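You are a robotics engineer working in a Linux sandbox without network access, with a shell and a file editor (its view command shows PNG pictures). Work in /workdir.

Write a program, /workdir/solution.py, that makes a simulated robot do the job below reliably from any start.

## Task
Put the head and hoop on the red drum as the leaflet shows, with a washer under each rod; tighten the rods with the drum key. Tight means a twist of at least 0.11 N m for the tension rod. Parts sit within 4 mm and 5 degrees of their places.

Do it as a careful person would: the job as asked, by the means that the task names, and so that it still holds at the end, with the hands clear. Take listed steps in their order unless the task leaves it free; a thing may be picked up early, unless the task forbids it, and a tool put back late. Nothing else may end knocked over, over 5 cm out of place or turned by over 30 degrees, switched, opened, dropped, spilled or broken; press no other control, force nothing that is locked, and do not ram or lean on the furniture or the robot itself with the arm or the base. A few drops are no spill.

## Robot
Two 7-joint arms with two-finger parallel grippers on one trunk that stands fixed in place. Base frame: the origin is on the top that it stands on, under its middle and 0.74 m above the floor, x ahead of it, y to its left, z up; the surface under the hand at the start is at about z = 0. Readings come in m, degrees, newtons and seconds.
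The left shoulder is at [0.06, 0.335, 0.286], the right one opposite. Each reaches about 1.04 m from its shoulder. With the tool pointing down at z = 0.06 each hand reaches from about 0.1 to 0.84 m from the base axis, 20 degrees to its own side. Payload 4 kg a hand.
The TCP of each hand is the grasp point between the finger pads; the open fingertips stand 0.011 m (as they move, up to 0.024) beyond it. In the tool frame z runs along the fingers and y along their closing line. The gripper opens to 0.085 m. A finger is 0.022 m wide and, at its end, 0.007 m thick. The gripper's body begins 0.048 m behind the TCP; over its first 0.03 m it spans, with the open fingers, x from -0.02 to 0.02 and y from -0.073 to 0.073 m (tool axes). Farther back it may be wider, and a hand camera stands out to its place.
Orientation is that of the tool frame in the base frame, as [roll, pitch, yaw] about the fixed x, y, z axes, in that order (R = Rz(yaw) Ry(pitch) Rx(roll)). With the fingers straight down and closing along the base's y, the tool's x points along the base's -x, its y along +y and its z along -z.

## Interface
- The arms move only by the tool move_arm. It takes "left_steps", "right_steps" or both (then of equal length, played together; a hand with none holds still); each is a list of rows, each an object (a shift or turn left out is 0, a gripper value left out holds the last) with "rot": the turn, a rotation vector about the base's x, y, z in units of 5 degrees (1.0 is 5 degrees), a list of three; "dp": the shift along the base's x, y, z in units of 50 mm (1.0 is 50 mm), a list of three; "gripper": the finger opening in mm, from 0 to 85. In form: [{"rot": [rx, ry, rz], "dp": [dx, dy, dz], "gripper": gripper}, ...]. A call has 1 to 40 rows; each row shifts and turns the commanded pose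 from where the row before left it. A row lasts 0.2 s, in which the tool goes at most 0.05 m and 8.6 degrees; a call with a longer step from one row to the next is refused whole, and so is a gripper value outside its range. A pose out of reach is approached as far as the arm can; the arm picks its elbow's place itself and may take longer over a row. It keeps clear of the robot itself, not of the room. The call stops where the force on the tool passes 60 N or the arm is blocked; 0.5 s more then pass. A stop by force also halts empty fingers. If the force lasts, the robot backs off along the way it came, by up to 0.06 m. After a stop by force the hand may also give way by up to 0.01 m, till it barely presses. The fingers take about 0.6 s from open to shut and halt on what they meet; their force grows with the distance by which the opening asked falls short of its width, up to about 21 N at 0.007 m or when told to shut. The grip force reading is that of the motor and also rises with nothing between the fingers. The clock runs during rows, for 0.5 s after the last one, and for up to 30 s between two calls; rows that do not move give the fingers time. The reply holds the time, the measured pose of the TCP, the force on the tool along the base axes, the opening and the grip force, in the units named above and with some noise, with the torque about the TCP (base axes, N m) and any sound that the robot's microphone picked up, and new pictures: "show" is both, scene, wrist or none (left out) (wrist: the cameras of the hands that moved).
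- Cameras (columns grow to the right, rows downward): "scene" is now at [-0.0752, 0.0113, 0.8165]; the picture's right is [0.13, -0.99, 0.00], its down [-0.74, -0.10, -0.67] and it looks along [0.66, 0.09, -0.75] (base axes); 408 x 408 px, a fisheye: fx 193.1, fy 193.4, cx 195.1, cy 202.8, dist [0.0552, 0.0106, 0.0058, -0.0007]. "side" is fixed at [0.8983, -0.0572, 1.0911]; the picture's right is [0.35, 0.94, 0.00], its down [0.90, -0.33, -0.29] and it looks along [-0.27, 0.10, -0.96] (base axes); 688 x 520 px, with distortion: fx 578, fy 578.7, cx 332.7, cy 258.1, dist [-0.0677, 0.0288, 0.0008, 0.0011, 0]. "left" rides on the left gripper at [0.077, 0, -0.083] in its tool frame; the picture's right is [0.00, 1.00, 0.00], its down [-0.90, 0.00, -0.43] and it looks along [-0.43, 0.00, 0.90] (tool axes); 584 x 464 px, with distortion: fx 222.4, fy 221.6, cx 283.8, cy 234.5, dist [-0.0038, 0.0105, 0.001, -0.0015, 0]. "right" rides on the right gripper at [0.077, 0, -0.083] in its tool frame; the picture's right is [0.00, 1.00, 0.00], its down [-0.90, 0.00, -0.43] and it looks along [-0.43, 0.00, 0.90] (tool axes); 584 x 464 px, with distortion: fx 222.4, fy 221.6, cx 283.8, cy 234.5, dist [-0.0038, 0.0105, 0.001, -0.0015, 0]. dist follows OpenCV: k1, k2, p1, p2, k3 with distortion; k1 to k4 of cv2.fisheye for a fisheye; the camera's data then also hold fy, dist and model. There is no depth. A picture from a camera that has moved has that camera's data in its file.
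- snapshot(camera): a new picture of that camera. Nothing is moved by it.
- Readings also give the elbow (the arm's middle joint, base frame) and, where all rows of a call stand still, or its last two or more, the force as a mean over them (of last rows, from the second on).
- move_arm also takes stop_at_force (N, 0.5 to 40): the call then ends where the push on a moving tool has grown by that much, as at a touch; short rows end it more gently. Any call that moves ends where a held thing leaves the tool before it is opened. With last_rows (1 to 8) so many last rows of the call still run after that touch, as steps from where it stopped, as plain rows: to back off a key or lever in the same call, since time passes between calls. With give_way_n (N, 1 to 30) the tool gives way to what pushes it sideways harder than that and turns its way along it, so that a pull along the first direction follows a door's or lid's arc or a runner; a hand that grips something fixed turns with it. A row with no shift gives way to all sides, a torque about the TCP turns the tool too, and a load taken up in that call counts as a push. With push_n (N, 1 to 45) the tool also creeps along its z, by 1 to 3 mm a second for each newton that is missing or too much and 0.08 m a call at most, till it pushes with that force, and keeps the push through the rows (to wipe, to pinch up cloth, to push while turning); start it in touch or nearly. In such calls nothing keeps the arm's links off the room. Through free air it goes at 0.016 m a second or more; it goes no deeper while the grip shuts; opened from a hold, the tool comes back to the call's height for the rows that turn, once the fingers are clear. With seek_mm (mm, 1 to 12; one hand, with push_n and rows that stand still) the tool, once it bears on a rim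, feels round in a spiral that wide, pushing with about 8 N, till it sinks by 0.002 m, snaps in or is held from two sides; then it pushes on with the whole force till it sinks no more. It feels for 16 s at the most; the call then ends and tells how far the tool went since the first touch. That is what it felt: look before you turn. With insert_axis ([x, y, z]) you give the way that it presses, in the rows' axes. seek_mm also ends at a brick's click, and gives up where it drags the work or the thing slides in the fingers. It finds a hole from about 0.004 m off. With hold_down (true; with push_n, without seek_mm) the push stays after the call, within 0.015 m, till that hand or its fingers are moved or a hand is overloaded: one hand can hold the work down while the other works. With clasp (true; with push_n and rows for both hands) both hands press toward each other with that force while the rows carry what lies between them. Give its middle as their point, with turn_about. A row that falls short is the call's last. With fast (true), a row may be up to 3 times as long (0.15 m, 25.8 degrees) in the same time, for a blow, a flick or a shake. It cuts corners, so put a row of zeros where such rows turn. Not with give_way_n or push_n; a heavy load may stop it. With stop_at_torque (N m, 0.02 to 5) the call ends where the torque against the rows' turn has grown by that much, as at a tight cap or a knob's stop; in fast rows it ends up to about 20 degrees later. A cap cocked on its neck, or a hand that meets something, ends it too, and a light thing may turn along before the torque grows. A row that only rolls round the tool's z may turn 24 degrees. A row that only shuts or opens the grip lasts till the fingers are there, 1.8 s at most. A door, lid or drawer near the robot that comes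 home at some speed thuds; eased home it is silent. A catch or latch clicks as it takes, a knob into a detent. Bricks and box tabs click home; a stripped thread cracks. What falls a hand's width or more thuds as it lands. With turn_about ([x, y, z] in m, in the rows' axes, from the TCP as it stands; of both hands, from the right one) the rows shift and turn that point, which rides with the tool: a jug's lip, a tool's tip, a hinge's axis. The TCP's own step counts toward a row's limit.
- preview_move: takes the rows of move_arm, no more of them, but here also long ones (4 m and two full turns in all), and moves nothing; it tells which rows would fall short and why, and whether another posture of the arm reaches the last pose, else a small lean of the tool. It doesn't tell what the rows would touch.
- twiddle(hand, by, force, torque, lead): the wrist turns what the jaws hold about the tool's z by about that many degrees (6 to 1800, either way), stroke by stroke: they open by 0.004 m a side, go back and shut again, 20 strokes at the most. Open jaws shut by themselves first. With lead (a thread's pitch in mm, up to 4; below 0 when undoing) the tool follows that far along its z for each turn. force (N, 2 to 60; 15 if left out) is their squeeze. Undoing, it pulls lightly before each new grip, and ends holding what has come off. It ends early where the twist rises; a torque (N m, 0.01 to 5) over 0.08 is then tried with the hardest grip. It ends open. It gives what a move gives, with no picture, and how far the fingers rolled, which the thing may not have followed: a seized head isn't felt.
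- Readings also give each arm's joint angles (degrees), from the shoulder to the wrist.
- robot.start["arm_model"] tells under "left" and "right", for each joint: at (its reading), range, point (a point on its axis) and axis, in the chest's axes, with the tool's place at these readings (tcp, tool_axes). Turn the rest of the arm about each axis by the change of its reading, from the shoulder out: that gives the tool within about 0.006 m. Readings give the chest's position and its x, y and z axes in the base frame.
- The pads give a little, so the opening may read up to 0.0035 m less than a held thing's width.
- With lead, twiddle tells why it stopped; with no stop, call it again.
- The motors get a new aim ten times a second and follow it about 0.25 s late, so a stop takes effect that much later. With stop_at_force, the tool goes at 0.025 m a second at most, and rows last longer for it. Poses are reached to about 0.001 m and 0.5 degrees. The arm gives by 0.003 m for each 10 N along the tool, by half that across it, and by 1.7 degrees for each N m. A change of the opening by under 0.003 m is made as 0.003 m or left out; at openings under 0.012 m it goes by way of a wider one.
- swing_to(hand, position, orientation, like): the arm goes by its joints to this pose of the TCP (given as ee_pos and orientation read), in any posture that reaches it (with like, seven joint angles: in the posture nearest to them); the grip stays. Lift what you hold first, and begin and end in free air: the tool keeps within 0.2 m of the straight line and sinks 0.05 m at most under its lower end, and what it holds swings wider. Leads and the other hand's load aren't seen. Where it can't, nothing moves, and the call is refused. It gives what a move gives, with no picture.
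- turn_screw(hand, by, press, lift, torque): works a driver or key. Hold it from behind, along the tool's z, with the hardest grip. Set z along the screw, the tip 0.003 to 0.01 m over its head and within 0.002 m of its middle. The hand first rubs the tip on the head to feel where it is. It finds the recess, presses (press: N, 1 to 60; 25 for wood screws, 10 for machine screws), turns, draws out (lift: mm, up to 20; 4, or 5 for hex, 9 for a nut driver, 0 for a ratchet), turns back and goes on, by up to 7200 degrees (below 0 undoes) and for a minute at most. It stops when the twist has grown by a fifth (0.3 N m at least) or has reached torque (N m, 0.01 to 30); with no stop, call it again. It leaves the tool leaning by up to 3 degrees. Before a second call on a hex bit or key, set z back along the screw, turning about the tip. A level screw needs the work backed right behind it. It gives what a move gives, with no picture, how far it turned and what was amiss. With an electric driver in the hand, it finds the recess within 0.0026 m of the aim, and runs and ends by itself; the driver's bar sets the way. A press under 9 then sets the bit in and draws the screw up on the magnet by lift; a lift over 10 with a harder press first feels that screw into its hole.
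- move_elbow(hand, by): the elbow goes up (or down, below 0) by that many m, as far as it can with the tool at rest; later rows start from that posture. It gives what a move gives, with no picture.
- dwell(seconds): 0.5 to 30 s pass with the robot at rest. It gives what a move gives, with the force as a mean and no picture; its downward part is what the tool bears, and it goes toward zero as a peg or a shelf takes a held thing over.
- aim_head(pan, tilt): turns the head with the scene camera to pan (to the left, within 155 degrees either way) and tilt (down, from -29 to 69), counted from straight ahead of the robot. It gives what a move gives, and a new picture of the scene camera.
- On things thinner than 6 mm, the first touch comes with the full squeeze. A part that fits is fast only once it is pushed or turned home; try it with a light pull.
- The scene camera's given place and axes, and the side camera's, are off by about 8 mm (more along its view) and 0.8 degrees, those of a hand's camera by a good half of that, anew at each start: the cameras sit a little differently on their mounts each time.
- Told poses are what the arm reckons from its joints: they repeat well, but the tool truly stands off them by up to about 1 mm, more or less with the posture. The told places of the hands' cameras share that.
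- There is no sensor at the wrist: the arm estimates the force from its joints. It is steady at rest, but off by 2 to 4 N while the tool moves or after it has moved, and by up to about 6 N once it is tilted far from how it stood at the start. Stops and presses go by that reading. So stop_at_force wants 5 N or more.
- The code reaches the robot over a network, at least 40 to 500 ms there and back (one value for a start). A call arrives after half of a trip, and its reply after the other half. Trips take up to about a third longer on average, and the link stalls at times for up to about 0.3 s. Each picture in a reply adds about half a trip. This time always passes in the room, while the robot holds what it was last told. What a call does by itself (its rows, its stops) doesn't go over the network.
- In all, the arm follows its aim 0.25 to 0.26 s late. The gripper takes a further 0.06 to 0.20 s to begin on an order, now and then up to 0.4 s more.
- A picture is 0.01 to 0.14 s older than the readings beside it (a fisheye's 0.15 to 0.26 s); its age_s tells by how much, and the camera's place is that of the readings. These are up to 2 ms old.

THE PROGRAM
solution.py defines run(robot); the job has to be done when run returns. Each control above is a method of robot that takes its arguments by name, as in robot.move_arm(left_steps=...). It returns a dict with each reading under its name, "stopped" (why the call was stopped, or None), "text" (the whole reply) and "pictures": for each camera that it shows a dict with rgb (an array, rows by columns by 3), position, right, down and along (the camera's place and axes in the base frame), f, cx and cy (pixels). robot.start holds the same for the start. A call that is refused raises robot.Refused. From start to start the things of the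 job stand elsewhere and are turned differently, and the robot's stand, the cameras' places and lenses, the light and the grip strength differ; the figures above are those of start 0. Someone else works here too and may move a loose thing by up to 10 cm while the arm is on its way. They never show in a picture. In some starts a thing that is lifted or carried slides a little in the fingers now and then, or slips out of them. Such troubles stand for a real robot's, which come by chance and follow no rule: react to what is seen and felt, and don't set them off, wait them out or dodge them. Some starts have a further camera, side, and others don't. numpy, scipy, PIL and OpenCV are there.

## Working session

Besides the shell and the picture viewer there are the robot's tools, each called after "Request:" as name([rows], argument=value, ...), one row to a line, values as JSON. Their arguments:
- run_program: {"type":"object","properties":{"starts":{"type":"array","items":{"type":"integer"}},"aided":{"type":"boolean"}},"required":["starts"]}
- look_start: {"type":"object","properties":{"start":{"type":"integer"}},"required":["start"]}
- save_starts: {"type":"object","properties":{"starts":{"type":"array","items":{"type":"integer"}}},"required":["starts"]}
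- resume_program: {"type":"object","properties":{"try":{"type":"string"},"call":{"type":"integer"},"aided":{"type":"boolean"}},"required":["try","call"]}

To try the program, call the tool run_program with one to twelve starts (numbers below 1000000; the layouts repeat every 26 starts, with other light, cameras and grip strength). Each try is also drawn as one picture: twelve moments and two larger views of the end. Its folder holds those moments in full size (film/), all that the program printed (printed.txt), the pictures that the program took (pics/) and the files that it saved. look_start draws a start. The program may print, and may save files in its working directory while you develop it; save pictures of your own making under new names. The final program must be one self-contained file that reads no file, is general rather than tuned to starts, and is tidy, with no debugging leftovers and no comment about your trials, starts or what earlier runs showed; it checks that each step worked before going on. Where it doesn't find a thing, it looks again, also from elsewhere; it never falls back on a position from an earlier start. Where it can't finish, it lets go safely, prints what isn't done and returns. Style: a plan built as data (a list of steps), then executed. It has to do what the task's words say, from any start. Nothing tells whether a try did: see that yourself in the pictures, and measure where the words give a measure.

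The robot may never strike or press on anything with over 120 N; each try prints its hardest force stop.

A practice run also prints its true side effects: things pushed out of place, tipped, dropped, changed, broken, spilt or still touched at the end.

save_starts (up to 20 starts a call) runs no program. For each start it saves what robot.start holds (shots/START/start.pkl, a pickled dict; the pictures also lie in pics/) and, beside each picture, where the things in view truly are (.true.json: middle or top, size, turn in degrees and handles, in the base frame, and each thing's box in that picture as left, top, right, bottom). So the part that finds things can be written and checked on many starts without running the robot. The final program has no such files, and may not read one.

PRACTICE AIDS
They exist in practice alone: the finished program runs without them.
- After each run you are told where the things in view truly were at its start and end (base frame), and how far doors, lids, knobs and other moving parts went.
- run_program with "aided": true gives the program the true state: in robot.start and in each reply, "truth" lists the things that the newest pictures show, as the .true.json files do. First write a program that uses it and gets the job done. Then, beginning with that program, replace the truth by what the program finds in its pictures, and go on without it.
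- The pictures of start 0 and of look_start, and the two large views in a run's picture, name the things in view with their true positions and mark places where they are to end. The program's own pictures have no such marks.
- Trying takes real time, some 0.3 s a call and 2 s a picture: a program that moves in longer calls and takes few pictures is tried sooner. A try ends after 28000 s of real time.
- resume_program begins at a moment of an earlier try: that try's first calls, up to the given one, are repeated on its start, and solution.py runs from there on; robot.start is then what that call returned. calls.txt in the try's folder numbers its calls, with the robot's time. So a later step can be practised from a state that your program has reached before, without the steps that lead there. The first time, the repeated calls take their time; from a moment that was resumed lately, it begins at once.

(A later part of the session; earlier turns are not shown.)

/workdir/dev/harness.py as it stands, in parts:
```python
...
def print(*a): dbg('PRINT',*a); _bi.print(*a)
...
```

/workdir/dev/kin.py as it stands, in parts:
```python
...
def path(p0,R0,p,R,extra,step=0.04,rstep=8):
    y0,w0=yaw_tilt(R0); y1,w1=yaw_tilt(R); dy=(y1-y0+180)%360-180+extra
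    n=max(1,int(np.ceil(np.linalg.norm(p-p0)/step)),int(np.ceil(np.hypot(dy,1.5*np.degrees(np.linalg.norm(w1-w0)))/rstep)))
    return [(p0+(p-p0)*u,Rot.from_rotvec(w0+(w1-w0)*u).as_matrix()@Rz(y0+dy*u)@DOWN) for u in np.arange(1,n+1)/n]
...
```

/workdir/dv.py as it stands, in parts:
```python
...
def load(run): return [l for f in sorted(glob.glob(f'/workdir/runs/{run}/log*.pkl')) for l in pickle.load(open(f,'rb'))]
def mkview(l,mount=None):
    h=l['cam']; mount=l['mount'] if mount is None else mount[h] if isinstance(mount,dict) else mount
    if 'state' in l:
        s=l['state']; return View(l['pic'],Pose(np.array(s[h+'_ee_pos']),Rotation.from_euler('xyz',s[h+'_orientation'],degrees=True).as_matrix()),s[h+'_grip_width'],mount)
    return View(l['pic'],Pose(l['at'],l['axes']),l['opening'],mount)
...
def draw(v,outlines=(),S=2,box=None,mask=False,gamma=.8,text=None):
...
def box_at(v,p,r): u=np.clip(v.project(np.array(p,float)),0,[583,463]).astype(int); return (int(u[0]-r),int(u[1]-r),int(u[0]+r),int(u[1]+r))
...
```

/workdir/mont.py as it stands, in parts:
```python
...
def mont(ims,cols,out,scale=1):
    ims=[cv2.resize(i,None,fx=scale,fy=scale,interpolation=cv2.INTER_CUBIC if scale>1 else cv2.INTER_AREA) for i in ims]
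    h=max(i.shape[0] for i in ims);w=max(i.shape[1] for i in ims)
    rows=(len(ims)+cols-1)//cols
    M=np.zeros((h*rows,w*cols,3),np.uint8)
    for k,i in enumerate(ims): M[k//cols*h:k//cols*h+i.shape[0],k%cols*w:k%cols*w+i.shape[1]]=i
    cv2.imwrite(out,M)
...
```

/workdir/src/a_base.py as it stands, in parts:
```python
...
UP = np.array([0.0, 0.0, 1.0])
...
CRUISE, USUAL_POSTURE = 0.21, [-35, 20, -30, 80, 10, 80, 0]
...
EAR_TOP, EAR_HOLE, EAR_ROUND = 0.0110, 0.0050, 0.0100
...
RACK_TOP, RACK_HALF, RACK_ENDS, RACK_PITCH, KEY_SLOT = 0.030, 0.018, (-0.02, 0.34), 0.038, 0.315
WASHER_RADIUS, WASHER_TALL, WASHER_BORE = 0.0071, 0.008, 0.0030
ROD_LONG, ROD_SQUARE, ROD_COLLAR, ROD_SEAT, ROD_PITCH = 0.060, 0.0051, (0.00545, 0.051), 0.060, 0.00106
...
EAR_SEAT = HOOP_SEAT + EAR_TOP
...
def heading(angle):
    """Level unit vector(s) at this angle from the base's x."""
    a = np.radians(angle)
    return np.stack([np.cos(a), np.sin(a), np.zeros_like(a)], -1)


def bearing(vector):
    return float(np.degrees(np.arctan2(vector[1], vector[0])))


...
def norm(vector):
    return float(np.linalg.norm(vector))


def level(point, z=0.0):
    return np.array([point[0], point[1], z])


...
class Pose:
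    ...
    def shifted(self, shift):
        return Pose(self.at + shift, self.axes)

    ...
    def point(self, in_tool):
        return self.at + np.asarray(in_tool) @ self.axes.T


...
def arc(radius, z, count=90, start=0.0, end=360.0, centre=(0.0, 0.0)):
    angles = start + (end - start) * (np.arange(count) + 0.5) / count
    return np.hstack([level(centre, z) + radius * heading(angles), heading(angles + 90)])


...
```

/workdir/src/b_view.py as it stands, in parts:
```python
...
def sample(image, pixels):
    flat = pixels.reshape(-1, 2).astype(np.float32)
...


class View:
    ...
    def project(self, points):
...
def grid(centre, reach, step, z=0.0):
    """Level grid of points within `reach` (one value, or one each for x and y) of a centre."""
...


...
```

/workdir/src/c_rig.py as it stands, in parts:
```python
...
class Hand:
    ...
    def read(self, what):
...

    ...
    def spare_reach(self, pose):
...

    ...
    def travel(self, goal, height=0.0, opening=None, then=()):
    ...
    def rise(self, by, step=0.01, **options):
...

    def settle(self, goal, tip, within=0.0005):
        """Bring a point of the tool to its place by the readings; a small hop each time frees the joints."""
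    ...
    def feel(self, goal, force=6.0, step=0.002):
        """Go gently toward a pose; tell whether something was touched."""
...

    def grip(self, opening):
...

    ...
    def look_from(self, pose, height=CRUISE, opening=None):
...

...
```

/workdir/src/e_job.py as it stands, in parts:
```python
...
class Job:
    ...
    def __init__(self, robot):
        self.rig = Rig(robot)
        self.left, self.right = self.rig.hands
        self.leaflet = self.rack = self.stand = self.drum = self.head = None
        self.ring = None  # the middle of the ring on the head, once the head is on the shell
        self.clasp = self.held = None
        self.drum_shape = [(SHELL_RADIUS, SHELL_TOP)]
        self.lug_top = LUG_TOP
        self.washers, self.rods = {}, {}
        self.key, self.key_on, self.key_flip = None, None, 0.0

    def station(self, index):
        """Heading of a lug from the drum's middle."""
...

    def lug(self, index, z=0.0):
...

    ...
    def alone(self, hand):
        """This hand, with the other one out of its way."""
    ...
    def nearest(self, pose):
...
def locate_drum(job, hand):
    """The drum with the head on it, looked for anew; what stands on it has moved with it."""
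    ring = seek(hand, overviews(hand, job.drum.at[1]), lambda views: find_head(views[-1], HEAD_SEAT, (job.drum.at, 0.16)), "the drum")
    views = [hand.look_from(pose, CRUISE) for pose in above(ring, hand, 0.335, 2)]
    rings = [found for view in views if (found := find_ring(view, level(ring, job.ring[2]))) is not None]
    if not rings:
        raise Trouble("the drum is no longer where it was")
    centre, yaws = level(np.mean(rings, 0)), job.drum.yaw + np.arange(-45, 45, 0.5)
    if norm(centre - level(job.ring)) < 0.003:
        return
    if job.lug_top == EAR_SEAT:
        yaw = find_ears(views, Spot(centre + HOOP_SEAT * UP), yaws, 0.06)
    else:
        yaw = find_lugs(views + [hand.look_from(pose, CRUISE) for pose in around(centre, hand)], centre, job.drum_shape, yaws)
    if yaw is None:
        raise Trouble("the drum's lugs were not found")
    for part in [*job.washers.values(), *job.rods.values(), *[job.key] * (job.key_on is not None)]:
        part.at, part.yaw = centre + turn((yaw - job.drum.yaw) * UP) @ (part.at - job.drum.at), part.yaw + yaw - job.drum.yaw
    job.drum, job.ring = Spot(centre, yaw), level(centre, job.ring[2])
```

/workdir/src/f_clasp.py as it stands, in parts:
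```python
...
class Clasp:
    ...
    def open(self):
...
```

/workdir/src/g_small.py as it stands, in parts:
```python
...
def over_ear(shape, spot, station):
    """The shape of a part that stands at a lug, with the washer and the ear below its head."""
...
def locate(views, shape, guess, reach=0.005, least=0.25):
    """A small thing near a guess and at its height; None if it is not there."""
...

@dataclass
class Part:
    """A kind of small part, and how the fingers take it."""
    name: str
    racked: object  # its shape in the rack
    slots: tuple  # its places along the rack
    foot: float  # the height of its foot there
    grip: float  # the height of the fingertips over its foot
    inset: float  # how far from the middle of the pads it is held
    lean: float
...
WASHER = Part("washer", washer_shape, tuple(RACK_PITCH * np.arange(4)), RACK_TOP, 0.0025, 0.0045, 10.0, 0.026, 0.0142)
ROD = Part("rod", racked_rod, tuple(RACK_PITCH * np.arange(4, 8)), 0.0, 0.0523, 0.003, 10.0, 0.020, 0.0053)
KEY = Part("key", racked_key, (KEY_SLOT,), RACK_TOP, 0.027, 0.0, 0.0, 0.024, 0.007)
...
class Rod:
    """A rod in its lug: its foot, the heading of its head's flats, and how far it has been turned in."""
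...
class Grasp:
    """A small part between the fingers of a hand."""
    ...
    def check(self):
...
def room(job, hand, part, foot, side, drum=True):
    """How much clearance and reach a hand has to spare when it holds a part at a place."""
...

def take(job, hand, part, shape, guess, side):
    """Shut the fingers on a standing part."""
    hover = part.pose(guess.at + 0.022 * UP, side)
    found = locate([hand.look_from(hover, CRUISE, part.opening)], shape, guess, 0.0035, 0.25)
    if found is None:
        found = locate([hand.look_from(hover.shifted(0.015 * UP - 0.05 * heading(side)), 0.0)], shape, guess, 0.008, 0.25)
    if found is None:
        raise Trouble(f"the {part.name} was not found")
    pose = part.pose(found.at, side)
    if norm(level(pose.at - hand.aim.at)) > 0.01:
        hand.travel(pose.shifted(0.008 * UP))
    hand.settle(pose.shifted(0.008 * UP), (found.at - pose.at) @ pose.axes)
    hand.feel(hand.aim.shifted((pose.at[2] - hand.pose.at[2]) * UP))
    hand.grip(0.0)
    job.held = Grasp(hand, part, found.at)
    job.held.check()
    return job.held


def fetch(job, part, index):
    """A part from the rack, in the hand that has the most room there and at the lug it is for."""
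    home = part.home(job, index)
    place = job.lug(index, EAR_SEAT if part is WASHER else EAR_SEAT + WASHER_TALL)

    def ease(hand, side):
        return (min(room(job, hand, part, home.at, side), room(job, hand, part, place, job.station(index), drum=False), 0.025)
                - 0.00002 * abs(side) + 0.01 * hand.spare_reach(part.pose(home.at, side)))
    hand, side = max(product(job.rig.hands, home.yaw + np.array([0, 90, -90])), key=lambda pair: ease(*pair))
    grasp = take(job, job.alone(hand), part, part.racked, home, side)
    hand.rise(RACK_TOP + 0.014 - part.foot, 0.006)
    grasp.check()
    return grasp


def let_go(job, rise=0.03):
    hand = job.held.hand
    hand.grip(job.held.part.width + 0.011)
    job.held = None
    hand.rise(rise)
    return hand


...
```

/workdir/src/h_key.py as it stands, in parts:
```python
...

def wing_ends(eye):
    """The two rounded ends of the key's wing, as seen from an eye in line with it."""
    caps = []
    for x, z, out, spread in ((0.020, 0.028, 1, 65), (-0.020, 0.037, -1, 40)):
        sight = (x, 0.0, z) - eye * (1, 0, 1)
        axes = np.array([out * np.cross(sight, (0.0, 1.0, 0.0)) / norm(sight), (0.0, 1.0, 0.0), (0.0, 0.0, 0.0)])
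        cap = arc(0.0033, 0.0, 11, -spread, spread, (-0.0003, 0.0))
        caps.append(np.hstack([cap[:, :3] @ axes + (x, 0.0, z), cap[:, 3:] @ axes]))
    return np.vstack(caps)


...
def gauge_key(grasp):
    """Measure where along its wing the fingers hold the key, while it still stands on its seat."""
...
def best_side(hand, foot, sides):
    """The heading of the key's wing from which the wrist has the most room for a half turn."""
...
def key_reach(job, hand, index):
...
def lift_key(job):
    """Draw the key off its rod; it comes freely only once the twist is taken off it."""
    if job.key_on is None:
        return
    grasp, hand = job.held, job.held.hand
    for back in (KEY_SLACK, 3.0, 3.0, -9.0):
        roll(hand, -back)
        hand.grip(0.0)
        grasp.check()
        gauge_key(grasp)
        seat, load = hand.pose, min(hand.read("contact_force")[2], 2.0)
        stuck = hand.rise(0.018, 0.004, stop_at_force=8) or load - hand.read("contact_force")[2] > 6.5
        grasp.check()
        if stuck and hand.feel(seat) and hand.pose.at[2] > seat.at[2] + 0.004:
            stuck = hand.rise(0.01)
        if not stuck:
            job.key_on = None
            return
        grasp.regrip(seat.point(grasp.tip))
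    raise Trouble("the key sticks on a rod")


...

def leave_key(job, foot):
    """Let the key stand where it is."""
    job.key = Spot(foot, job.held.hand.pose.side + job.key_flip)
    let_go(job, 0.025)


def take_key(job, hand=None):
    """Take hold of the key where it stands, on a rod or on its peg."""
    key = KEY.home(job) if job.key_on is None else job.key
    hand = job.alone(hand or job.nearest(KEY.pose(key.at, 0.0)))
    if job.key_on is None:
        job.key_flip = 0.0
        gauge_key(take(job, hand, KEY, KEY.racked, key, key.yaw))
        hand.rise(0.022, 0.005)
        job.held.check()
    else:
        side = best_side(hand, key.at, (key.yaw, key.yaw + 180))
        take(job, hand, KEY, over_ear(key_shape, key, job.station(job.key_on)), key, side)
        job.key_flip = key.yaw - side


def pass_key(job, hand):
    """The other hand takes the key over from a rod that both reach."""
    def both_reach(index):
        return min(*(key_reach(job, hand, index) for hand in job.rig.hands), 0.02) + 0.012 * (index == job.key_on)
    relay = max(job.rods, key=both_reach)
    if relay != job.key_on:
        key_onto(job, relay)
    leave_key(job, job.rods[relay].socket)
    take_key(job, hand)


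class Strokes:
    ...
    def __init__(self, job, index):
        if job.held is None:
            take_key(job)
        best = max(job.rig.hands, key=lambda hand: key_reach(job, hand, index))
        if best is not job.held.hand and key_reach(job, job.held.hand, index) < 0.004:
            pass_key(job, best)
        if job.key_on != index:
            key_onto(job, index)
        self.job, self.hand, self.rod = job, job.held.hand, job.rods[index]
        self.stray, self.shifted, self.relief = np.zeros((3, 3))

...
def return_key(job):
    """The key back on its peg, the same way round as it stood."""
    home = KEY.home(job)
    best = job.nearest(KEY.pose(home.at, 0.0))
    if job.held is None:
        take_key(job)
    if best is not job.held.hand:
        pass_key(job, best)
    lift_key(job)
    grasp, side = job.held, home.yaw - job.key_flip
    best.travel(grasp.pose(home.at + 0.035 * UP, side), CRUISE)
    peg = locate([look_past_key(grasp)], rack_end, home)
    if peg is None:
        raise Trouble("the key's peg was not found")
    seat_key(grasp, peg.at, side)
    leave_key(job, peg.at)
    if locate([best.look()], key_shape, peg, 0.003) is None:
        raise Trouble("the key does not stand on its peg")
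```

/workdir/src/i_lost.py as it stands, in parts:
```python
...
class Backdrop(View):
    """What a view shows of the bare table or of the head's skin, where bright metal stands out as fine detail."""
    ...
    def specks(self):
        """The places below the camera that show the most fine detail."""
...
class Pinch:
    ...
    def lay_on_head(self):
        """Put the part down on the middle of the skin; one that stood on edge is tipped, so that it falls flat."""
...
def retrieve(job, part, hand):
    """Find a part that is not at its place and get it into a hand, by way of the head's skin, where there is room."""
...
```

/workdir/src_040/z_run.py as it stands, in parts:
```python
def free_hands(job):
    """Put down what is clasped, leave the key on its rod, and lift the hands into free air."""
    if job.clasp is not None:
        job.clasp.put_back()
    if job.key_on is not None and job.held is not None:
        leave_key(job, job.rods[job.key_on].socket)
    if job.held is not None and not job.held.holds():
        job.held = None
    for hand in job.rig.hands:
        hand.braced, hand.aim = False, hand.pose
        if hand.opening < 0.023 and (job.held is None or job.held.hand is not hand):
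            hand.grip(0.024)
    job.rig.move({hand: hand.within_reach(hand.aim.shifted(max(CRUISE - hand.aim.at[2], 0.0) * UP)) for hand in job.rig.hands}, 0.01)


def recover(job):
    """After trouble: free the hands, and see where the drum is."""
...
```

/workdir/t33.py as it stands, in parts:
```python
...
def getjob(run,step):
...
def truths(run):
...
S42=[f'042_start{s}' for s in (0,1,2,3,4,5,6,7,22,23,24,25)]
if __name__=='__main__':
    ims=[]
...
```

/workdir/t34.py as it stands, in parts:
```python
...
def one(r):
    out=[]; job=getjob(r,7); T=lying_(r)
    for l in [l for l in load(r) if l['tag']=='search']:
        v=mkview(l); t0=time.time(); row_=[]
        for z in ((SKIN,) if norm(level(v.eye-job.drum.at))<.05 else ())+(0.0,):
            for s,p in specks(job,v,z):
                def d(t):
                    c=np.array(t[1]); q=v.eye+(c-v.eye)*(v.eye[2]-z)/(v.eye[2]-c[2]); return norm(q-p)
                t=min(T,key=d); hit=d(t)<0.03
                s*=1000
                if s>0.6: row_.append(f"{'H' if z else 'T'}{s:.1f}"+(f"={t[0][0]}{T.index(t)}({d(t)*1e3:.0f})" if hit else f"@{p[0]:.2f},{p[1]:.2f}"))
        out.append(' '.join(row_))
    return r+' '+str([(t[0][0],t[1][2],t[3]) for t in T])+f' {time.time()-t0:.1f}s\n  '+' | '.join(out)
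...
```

```bash
cd /workdir && python3 - <<'EOF'
p='/workdir/src/g_small.py'; s=open(p).read()
a=s.index('def take(job'); b=s.index('def fetch(')
s=s[:a]+'''def seize(job, hand, part, foot, side):
    """From just above a standing part, shut the fingers on it; None if there is nothing between them."""
    pose = part.pose(foot, side)
    if norm(level(pose.at - hand.aim.at)) > 0.01:
        hand.travel(pose.shifted(0.008 * UP))
    hand.settle(pose.shifted(0.008 * UP), (foot - pose.at) @ pose.axes)
    hand.feel(hand.aim.shifted((pose.at[2] - hand.pose.at[2]) * UP))
    if hand.grip(0.0) < part.width - 0.002:
        hand.grip(part.opening)
        return None
    job.held = Grasp(hand, part, foot)
    job.held.check()
    return job.held


def take(job, hand, part, shape, guess, side):
    """Look at a part that should stand at a place, and take hold of it; None if it is not there."""
    hover = part.pose(guess.at + 0.022 * UP, side)
    found = locate([hand.look_from(hover, CRUISE, part.opening)], shape, guess, 0.0035, 0.25)
    if found is None:
        found = locate([hand.look_from(hover.shifted(0.015 * UP - 0.05 * heading(side)), 0.0)], shape, guess, 0.008, 0.25)
    return None if found is None else seize(job, hand, part, found.at, side)


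'''+s[b:]
old=s[s.index('    def ease(hand, side):'):s.index('def let_go(')]
new='''    def at_lug(hand):
        return room(job, hand, part, place, job.station(index), drum=False)

    def ease(hand, side):
        return (min(room(job, hand, part, home.at, side), at_lug(hand), 0.02)
                - 0.00002 * abs(side) + 0.01 * hand.spare_reach(part.pose(home.at, side)))
    hand, side = max(product(job.rig.hands, home.yaw + np.array([0, 90, -90])), key=lambda pair: ease(*pair))
    grasp = take(job, job.alone(hand), part, part.racked, home, side) or retrieve(job, part, max(job.rig.hands, key=at_lug))
    grasp.hand.rise(RACK_TOP + 0.014 - part.foot, 0.006)
    grasp.check()
    return grasp


'''
s=s.replace(old,new)
open(p,'w').write(s)

p='/workdir/src/h_key.py'; s=open(p).read()
s=s.replace('''def wing_ends(eye):''','''@dataclass
class KeySeat:
    """Where the key last stood on a rod: its foot, the heading of its wing, and the rod's number."""
    at: np.ndarray
    yaw: float
    index: int


def wing_ends(eye):''',1)
s=s.replace('''        if not stuck:
            job.key_on = None
            return''','''        if not stuck:
            job.key, job.key_on = KeySeat(seat.point(grasp.tip), seat.side + job.key_flip, job.key_on), None
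            return''')
a=s.index('def leave_key('); b=s.index('def pass_key(')
s=s[:a]+'''def leave_key(job):
    """Let the key stand on its rod."""
    job.key = KeySeat(job.rods[job.key_on].socket, job.held.hand.pose.side + job.key_flip, job.key_on)
    let_go(job, 0.025)


def take_key(job, hand=None):
    """Take hold of the key: on the rod that it was last on, else on its peg, else where it has fallen."""
    key, home = job.key, KEY.home(job)
    if key is not None:
        hand = job.alone(hand or job.nearest(KEY.pose(key.at, 0.0)))
        side = best_side(hand, key.at, (key.yaw, key.yaw + 180))
        if take(job, hand, KEY, over_ear(key_shape, key, job.station(key.index)), key, side):
            job.key_on, job.key_flip = key.index, key.yaw - side
            return
    job.key_on, job.key_flip, at_peg = None, 0.0, job.nearest(KEY.pose(home.at, 0.0))
    grasp = take(job, job.alone(at_peg), KEY, KEY.racked, home, home.yaw) or retrieve(job, KEY, hand or at_peg)
    gauge_key(grasp)
    grasp.hand.rise(0.022, 0.005)
    grasp.check()


'''+s[b:]
s=s.replace("leave_key(job, job.rods[relay].socket)","leave_key(job)")
s=s.replace("    leave_key(job, peg.at)\n","    job.key = None\n    let_go(job, 0.025)\n")
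s=s.replace('''        if job.held is None:
            take_key(job)
        best = max(job.rig.hands, key=lambda hand: key_reach(job, hand, index))
''','''        best = max(job.rig.hands, key=lambda hand: key_reach(job, hand, index))
        if job.held is None:
            take_key(job, best)
''')
s=s.replace('''    if job.held is None:
        take_key(job)
    if best is not''','''    if job.held is None:
        take_key(job, best)
    if best is not''')
s=s.replace('''def take_key(job, hand=None):''','''def take_key(job, wanted):''')
s=s.replace('''        hand = job.alone(hand or job.nearest(KEY.pose(key.at, 0.0)))
''','''        hand = job.alone(max(job.rig.hands, key=lambda hand: min(key_reach(job, hand, key.index), 0.004) + 0.03 * (hand is wanted)))
''').replace("retrieve(job, KEY, hand or at_peg)","retrieve(job, KEY, wanted)")
open(p,'w').write(s)

p='/workdir/src/e_job.py'; s=open(p).read()
s=s.replace("self.clasp = self.held = None","self.clasp = self.held = self.pinch = None")
s=s.replace("*[job.key] * (job.key_on is not None)]","*filter(None, [job.key])]")
open(p,'w').write(s)

p='/workdir/src/z_run.py'; s=open(p).read()
s=s.replace("leave_key(job, job.rods[job.key_on].socket)","leave_key(job)")
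s=s.replace("if hand.opening < 0.023 and (job.held is None or job.held.hand is not hand):","if hand.opening < 0.023 and all(load is None or load.hand is not hand for load in (job.held, job.pinch)):")
s=s.replace('''for hand in job.rig.hands}, 0.01)
''','''for hand in job.rig.hands}, 0.01)
    if job.pinch is not None:
        job.pinch.lay_on_head()
''')
open(p,'w').write(s)
EOF
grep -n "def pass_key" -A11 src/h_key.py; grep -n "def fetch" -A14 src_040/g_small.py
cat > t36.py <<'EOF'
from t33 import *
import os
def choices(job,f):
    out=[]
    for part in (WASHER,ROD):
        for index in range(4):
            job.rods={k:0 for k in range(index)} if part is ROD else {}
            home=part.home(job,index); place=job.lug(index,EAR_SEAT if part is WASHER else EAR_SEAT+WASHER_TALL)
            def ease(hand,side): return min(f(job,hand,part,home.at,side),room(job,hand,part,place,job.station(index),drum=False),CAP[0])-0.00002*abs(side)+0.01*hand.spare_reach(part.pose(home.at,side))
            h,s=max(product(job.rig.hands,home.yaw+np.array([0,90,-90])),key=lambda p:ease(*p)); out.append(f'{h.name[0]}{s-home.yaw:+3.0f}({ease(h,s)*1e3:2.0f})')
    return out
def old(job,hand,part,foot,side):
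    p=job.posts; job.posts=lambda drum=True:[q for q in p(drum) if abs(q[0][0]-job.rack.at[0])>0.012 or q[1]==EAR_ROUND]
    try: return room(job,hand,part,foot,side)
    finally: del job.posts
CAP=[0]
for d in sorted(glob.glob('runs/040_start*'))+sorted(glob.glob('runs/042_start*')):
    try: job=getjob(os.path.basename(d),6)
    except Exception as e: continue
    CAP[0]=0.025; a=choices(job,old); CAP[0]=0.02; b=choices(job,room)
    print(d[14:],' '.join(y if x[:4]==y[:4] else x+'>'+y for x,y in zip(a,b)))
EOF
python3 t36.py
```

```text
152:def pass_key(job, hand):
153-    """The other hand takes the key over from a rod that both reach."""
154-    def both_reach(index):
155-        return min(*(key_reach(job, hand, index) for hand in job.rig.hands), 0.02) + 0.012 * (index == job.key_on)
156-    relay = max(job.rods, key=both_reach)
157-    if relay != job.key_on:
158-        key_onto(job, relay)
159-    leave_key(job)
160-    take_key(job, hand)
161-
162-
163-class Strokes:
198:def fetch(job, part, index):
199-    """A part from the rack, in the hand that has the most room there and at the lug it is for."""
200-    home = part.home(job, index)
201-    place = job.lug(index, EAR_SEAT if part is WASHER else EAR_SEAT + WASHER_TALL)
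202-
203-    def ease(hand, side):
204-        return (min(room(job, hand, part, home.at, side), room(job, hand, part, place, job.station(index), drum=False), 0.025)
205-                - 0.00002 * abs(side) + 0.01 * hand.spare_reach(part.pose(home.at, side)))
206-    hand, side = max(product(job.rig.hands, home.yaw + np.array([0, 90, -90])), key=lambda pair: ease(*pair))
207-    grasp = take(job, job.alone(hand), part, part.racked, home, side)
208-    hand.rise(RACK_TOP + 0.014 - part.foot, 0.006)
209-    grasp.check()
210-    return grasp
211-
212-
10 r +0(21) r +0(21) r +0(21) r +0(26)>r+90(17) r +0(21) l +0(21) l +0(21) l +0(19)
11 r +0(21) r +0(21) r +0(21) r +0(26)>r+90(15) r +0(21) l +0(21) l +0(21) l +0(19)
13 r +0(21) r +0(21) r +0(21) r +0(26)>r+90(19) r +0(21) l +0(21) l +0(21) l +0(19)
14 r +0(21) r +0(21) r +0(21) r +0(26)>r+90(19) r +0(21) l +0(21) l +0(21) l +0(19)
17 r +0(21) r +0(21) r +0(21) r +0(26)>r+90(19) r +0(21) l +0(21) l +0(21) l +0(19)
18 r +0(21) r +0(21) r +0(21) r +0(12) r +0(21) l +0(21) l +0(21) l +0(12)
19 r +0(21) r +0(21) r +0(21) r +0(12) r +0(21) l +0(21) l +0(21) l +0(19)
20 r +0(21) r +0(21) r +0(21) r +0(26)>r+90(19) r +0(21) l +0(21) l +0(21) l +0(19)
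21 r +0(21) r +0(21) r +0(21) r +0(26)>r+90(14) r +0(21) l +0(21) l +0(21) l +0(19)
8 r +0(21) r +0(21) r +0(21) r +0(26)>r+90(19) r +0(21) l +0(21) l +0(21) l +0(19)
9 r +0(21) r +0(21) r +0(21) r +0(26)>r+90(15) r +0(21) l +0(21) l +0(21) l +0(19)
0 r +0(21) r +0(21) r +0(21) r +0(12) r +0(21) l +0(21) l +0(21) l +0(19)
1 r +0(21) r +0(21) r +0(21) r +0(26)>r+90(19) r +0(21) l +0(21) l +0(21) l +0(19)
2 r +0(21) r +0(21) r +0(21) r +0(12) r +0(21) l +0(21) l +0(21) l +0(19)
22 r +0(21) r +0(21) r +0(21) r +0(26)>r+90(19) r +0(21) l +0(21) l +0(21) l +0(19)
23 r +0(21) r +0(21) r +0(21) r +0(26)>r+90(19) r +0(21) l +0(21) l +0(21) l +0(19)
24 r +0(22) r +0(22) r +0(21) r +0(26)>r+90(19) r +0(21) l +0(21) l +0(21) l +0(20)
25 r +0(21) r +0(18) r +0(17) r +0(12) r +0(18) l +0(19) l +0(21) l +0(16)
3 r +0(21) r +0(21) r +0(21) r +0(26)>r+90(19) r +0(21) l +0(21) l +0(21) l +0(19)
4 r +0(22) r +0(22) r +0(21) r +0(26)>r+90(13) r +0(21) l +0(21) l +0(21) l +0(20)
5 r +0(21) r +0(21) r +0(16) r +0(12) r +0(21) l +0(21) l +0(21) l +0( 6)
6 r +0(21) r +0(21) r +0(21) r +0(26)>r+90(19) r +0(21) l +0(21) l +0(21) l +0(19)
7 r +0(21) r +0(21) r +0(21) r +0(26)>r+90(15) r +0(21) l +0(21) l +0(21) l +0(19)
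```

```bash
cd /workdir && cat > t37.py <<'EOF'
from t33 import *
import os
for d in sorted(glob.glob('runs/040_start*'))+sorted(glob.glob('runs/042_start*')):
    try: job=getjob(os.path.basename(d),6)
    except Exception as e: continue
    job.rods={k:Rod(job.lug(k,ROD_SEAT),0) for k in range(4)}
    print(d[14:],f"{max(min(key_reach(job,h,k) for h in job.rig.hands) for k in range(4))*1e3:.0f}",end='; ')
EOF
python3 t37.py
cat > t38.py <<'EOF'
from t33 import *
from multiprocessing import Pool
def one(r):
    out=[]; job=getjob(r,7); job.rods={}; T=truths(r)
    for l in [l for l in load(r) if l['tag']=='search']:
        v0=mkview(l); row_=[]
        z=SKIN if norm(level(v0.eye-job.drum.at))<.05 else 0.0
        v=Backdrop(job,v0,z)
        points=grid(v.eye,0.16,0.002,z); busy=cv2.GaussianBlur(sample(v.detail,v.project(points)).reshape(161,161),(0,0),6.0).ravel()
        for p in v.specks():
            s=busy[np.linalg.norm(points-p,axis=1).argmin()]
            def d(t):
                c=np.array(t[1]); q=v.eye+(c-v.eye)*(v.eye[2]-z)/(v.eye[2]-c[2]); return norm(q-p)
            t=min(T,key=d); hit=d(t)<0.03
            row_.append(f"{'H' if z else ''}{s*100:.0f}"+(f"={t[0][0]}{T.index(t)}({d(t)*1e3:.0f})" if hit else f"@{p[0]:.2f},{p[1]:.2f}"))
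        out.append(' '.join(row_))
    return r[9:]+' '+' '.join(f'{t[0][0]}{k}:z{t[1][2]}t{t[3]}' for k,t in enumerate(T))+'\n    '+' | '.join(out)
if __name__=='__main__':
    for o in Pool(2).map(one,S42): print(o)
EOF
echo; python3 t38.py
```

```text
10 211; 11 169; 13 143; 14 214; 17 168; 18 176; 19 154; 20 213; 21 143; 8 182; 9 189; 0 150; 1 164; 2 169; 22 168; 23 166; 24 222; 25 156; 3 192; 4 224; 5 170; 6 217; 7 167; 
0 r0:z0.106t87 r1:z0.004t87 r2:z0.004t87 r3:z0.004t87 k4:z0.114t0
    22=r3(9) 16@0.38,-0.07 12@0.42,0.05 | 30=r2(13) 20=r1(8) 18=r3(16) | 52@0.87,0.22 36=r3(2) 28@0.87,-0.09 | 41@0.81,-0.21 35@0.77,0.06 35@0.77,-0.21 | 36=r2(12) 5@0.43,-0.15 | 43=k4(25) 15@0.33,-0.17 14@0.38,-0.12 | H29=r0(9) H12@0.48,-0.05 H12@0.51,-0.02
1 r0:z0.004t87 r1:z0.007t95 r2:z0.004t87 r3:z0.004t87 k4:z0.007t99
    35=r0(24) 22=r0(22) 20@0.38,0.01 | 35=r2(3) 26=r0(7) 9@0.60,0.21 | 33@0.77,0.09 31@0.77,0.01 30@0.81,-0.15 | H13@0.47,0.01 H12@0.51,-0.02 H12@0.51,0.04 | 38@0.88,0.22 29=r1(9) 26@0.88,-0.08 | 38=r2(11) 12@0.65,-0.04 2@0.68,-0.21 | 49=k4(3) 22@0.38,0.03 8@0.47,-0.11
2 r0:z0.132t0 r1:z0.03t0 r2:z0.03t0 r3:z0.018t122 k4:z0.114t0
    13@0.41,0.03 11@0.39,-0.09 3@0.39,-0.05 | 46=r3(18) 24=k4(29) 14@0.76,0.21 | 51@0.88,0.21 29=r3(27) 27@0.83,-0.11 | 57=k4(21) 46=r3(25) 38@0.84,-0.23 | 4@0.43,-0.16 | 14@0.40,-0.12 6@0.39,-0.05 5@0.41,-0.17 | H25=r0(2) H12@0.49,-0.07 H12@0.51,-0.03
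3 r0:z0.004t87 r1:z0.004t87 r2:z0.004t87 r3:z0.03t0 k4:z0.122t0
    6@0.45,0.12 5@0.38,-0.03 3@0.32,0.12 | 38=r0(9) 19=r2(12) 7@0.63,0.11 | 45@0.88,0.22 40=r0(8) 28@0.88,-0.09 | 33@0.82,0.15 31@0.77,0.09 30@0.81,-0.17 | 22=r2(20) 10@0.51,-0.13 8@0.43,-0.11 | 11@0.36,-0.04 6@0.32,-0.13 3@0.50,-0.30 | H24=k4(13) H13@0.50,0.02 H13@0.51,-0.03
4 r0:z0.004t87 r1:z0.004t87 r2:z0.03t0 r3:z0.03t1 k4:z0.122t0
    11@0.31,-0.05 5@0.43,0.10 3@0.33,0.19 | 27=r0(17) 20=r1(11) 8@0.62,0.04 | 39@0.82,0.22 26@0.72,0.14 26@0.82,-0.08 | 34@0.77,-0.19 28@0.72,0.07 23@0.72,-0.02 | 4@0.38,-0.13 | 10@0.22,-0.17 7@0.31,-0.04 5@0.26,-0.17 | H22=k4(11) H11@0.46,-0.06 H11@0.44,-0.00
5 r0:z0.106t87 r1:z0.004t87 r2:z0.004t87 r3:z0.03t0 k4:z0.109t99
    19@0.42,-0.00 10@0.40,-0.08 9@0.61,0.04 | 44@0.77,0.15 33@0.77,-0.07 32@0.77,0.20 | 44@0.87,0.22 29@0.83,-0.10 26@0.87,-0.08 | 34@0.85,-0.23 31@0.77,-0.04 30@0.81,-0.23 | 43@0.77,-0.31 43@0.77,-0.05 30@0.77,-0.26 | 7@0.43,-0.15 5@0.61,-0.16 4@0.48,-0.18 | H31=k4(9) H22=r0(16) H18=r0(30)
6 r0:z0.004t87 r1:z0.004t87 r2:z0.034t85 r3:z0.004t87 k4:z0.122t0
    26@0.29,0.18 11@0.36,0.02 11@0.24,0.18 | 37=r1(26) 23=r0(10) 5@0.68,0.06 | 34@0.77,0.12 31=r1(18) 28@0.76,0.20 | H47=k4(9) H15@0.56,-0.03 H13@0.48,0.01 | 47@0.87,0.22 33=r1(14) 31=r0(11) | 35=r1(20) 16=r3(12) 8@0.41,-0.07 | 28@0.35,0.06 5@0.36,-0.02 3@0.34,-0.18
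7 r0:z0.106t86 r1:z0.03t0 r2:z0.004t87 r3:z0.034t87 k4:z0.109t99
    9@0.39,0.05 6@0.26,0.17 3@0.58,0.07 | 5@0.44,0.08 | 33@0.87,0.20 26@0.87,-0.08 25@0.77,0.14 | 35@0.77,0.07 35@0.81,-0.19 28@0.76,-0.19 | 27=r2(13) 9@0.43,-0.14 | 16@0.38,-0.01 15@0.40,-0.11 12@0.59,-0.13 | H36=k4(6) H27=r0(11) H14@0.48,-0.06
22 r0:z0.106t87 r1:z-0.736t87 r2:z0.004t87 r3:z0.004t87 k4:z0.114t0
    10@0.37,0.07 8@0.30,0.19 5@0.53,0.15 | 23=r2(12) 22=r3(20) 9@0.76,0.32 | 33@0.81,-0.14 32@0.77,0.10 31@0.77,0.02 | H26=r0(16) H19=r0(30) H11@0.49,0.05 | 44@0.88,0.22 30@0.88,-0.08 27=r2(11) |  | 15@0.39,0.04 10@0.44,-0.10 7@0.34,-0.24
23 r0:z-0.736t87 r1:z0.03t0 k2:z0.122t0 r3:z0.004t87
    11@0.36,0.07 8@0.29,0.18 3=r0(17) | 5@0.52,0.16 | 35@0.77,0.11 30@0.76,0.03 29@0.83,-0.11 | H23=k2(13) H12@0.49,0.06 H12@0.48,0.01 | 49@0.87,0.22 27@0.87,-0.10 25@0.83,-0.10 | 3@0.48,-0.10 | 18@0.38,0.06 11@0.30,-0.11 6@0.39,0.01
24 r0:z0.008t80 r1:z0.004t87 r2:z0.004t87 r3:z0.004t87 k4:z0.122t0
    9@0.31,0.04 9@0.21,0.22 6@0.27,0.22 | 41=r2(4) 25=r1(9) 23=r3(16) | 35@0.72,0.11 34@0.75,-0.14 34=r2(3) | H53=k4(6) H12@0.48,0.00 H12@0.43,0.03 | 47@0.82,0.22 38=r2(5) 30@0.82,-0.08 | 5=r0(29) 2@0.50,-0.19 | 9@0.31,0.05 7@0.22,-0.21 6@0.43,-0.10
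25 r0:z0.132t0 r1:z0.004t87 r2:z0.03t0 r3:z-0.736t87 k4:z0.122t0
    23@0.41,-0.06 18@0.42,0.01 8@0.60,0.06 | 32@0.78,0.26 31@0.78,0.16 28@0.77,0.00 | 31@0.88,0.22 24@0.83,-0.10 20@0.88,-0.09 | 28@0.82,-0.20 23@0.77,-0.02 23@0.85,-0.17 | 37@0.77,-0.02 34@0.77,-0.29 22@0.77,-0.19 | 21@0.29,-0.12 14@0.42,-0.02 8@0.44,-0.12 | H26=k4(16) H25=r0(3) H10@0.53,-0.07
```

```bash
cd /workdir && sed -i 's/min(key_reach(job, hand, key.index), 0.004) + 0.03 \* (hand is wanted)/(min(key_reach(job, hand, key.index), 0.004), hand is wanted)/' src/h_key.py && cat > t39.py <<'EOF'
from t33 import *
ims=[]
for r,ks in (('042_start25',(0,5)),('042_start6',(0,6)),('042_start1',(0,2))):
    job=getjob(r,7); job.rods={}; L=[l for l in load(r) if l['tag']=='search']
    for k in ks:
        v=Backdrop(job,mkview(L[k]),0.0); im=draw(v,[],1,mask=True); im[v.detail>.25]=(0,0,255); ims.append(im)
mont(ims,3,'v/a.png',0.8)
EOF
python3 t39.py
```

```text
(no output)
```

View /workdir/v/a.png

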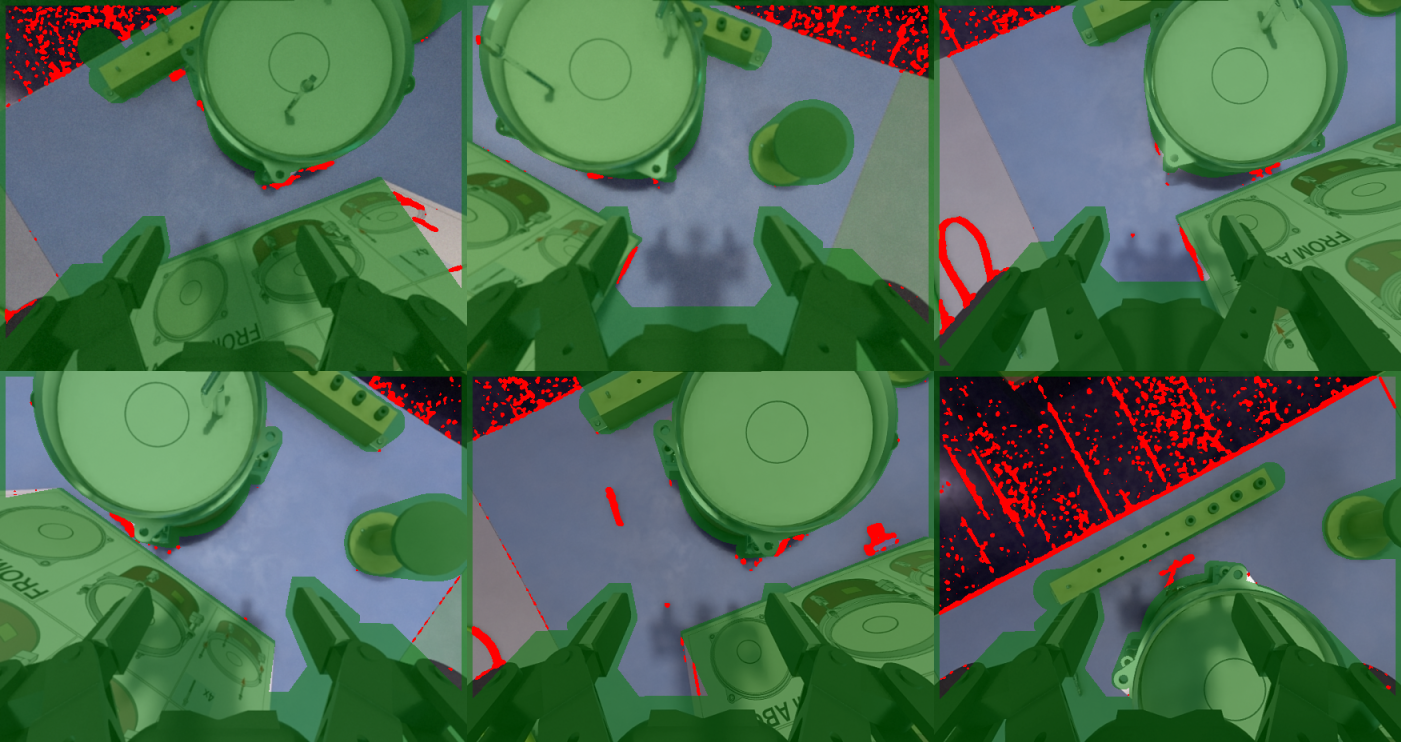

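```bash
cd /workdir && cat > t39.py <<'EOF'
from t33 import *
ims=[]
for r,k in (('042_start25',0),('042_start6',6),('042_start1',0)):
    job=getjob(r,7); job.rods={}; L=[l for l in load(r) if l['tag']=='search']
    v=Backdrop(job,mkview(L[k]),0.0); p=level(job.drum.at)+0.12*heading(bearing(v.eye-job.drum.at))
    ims.append(draw(v,[arc(.112,0,120,centre=job.drum.at),arc(.1,0,120,centre=job.drum.at)],2.5,box_at(v,p,85),gamma=.6))
    print(job.drum_shape)
mont(ims,3,'v/a.png',1)
EOF
python3 t39.py
```

```text
[(0.1, 0.1), (0.1085, 0.092), (0.112, 0.094), (0.1092, 0.113)]
[(0.1, 0.1), (0.1085, 0.092), (0.112, 0.094), (0.1092, 0.113)]
[(0.1, 0.1), (0.1085, 0.092), (0.112, 0.094), (0.1092, 0.113)]
```

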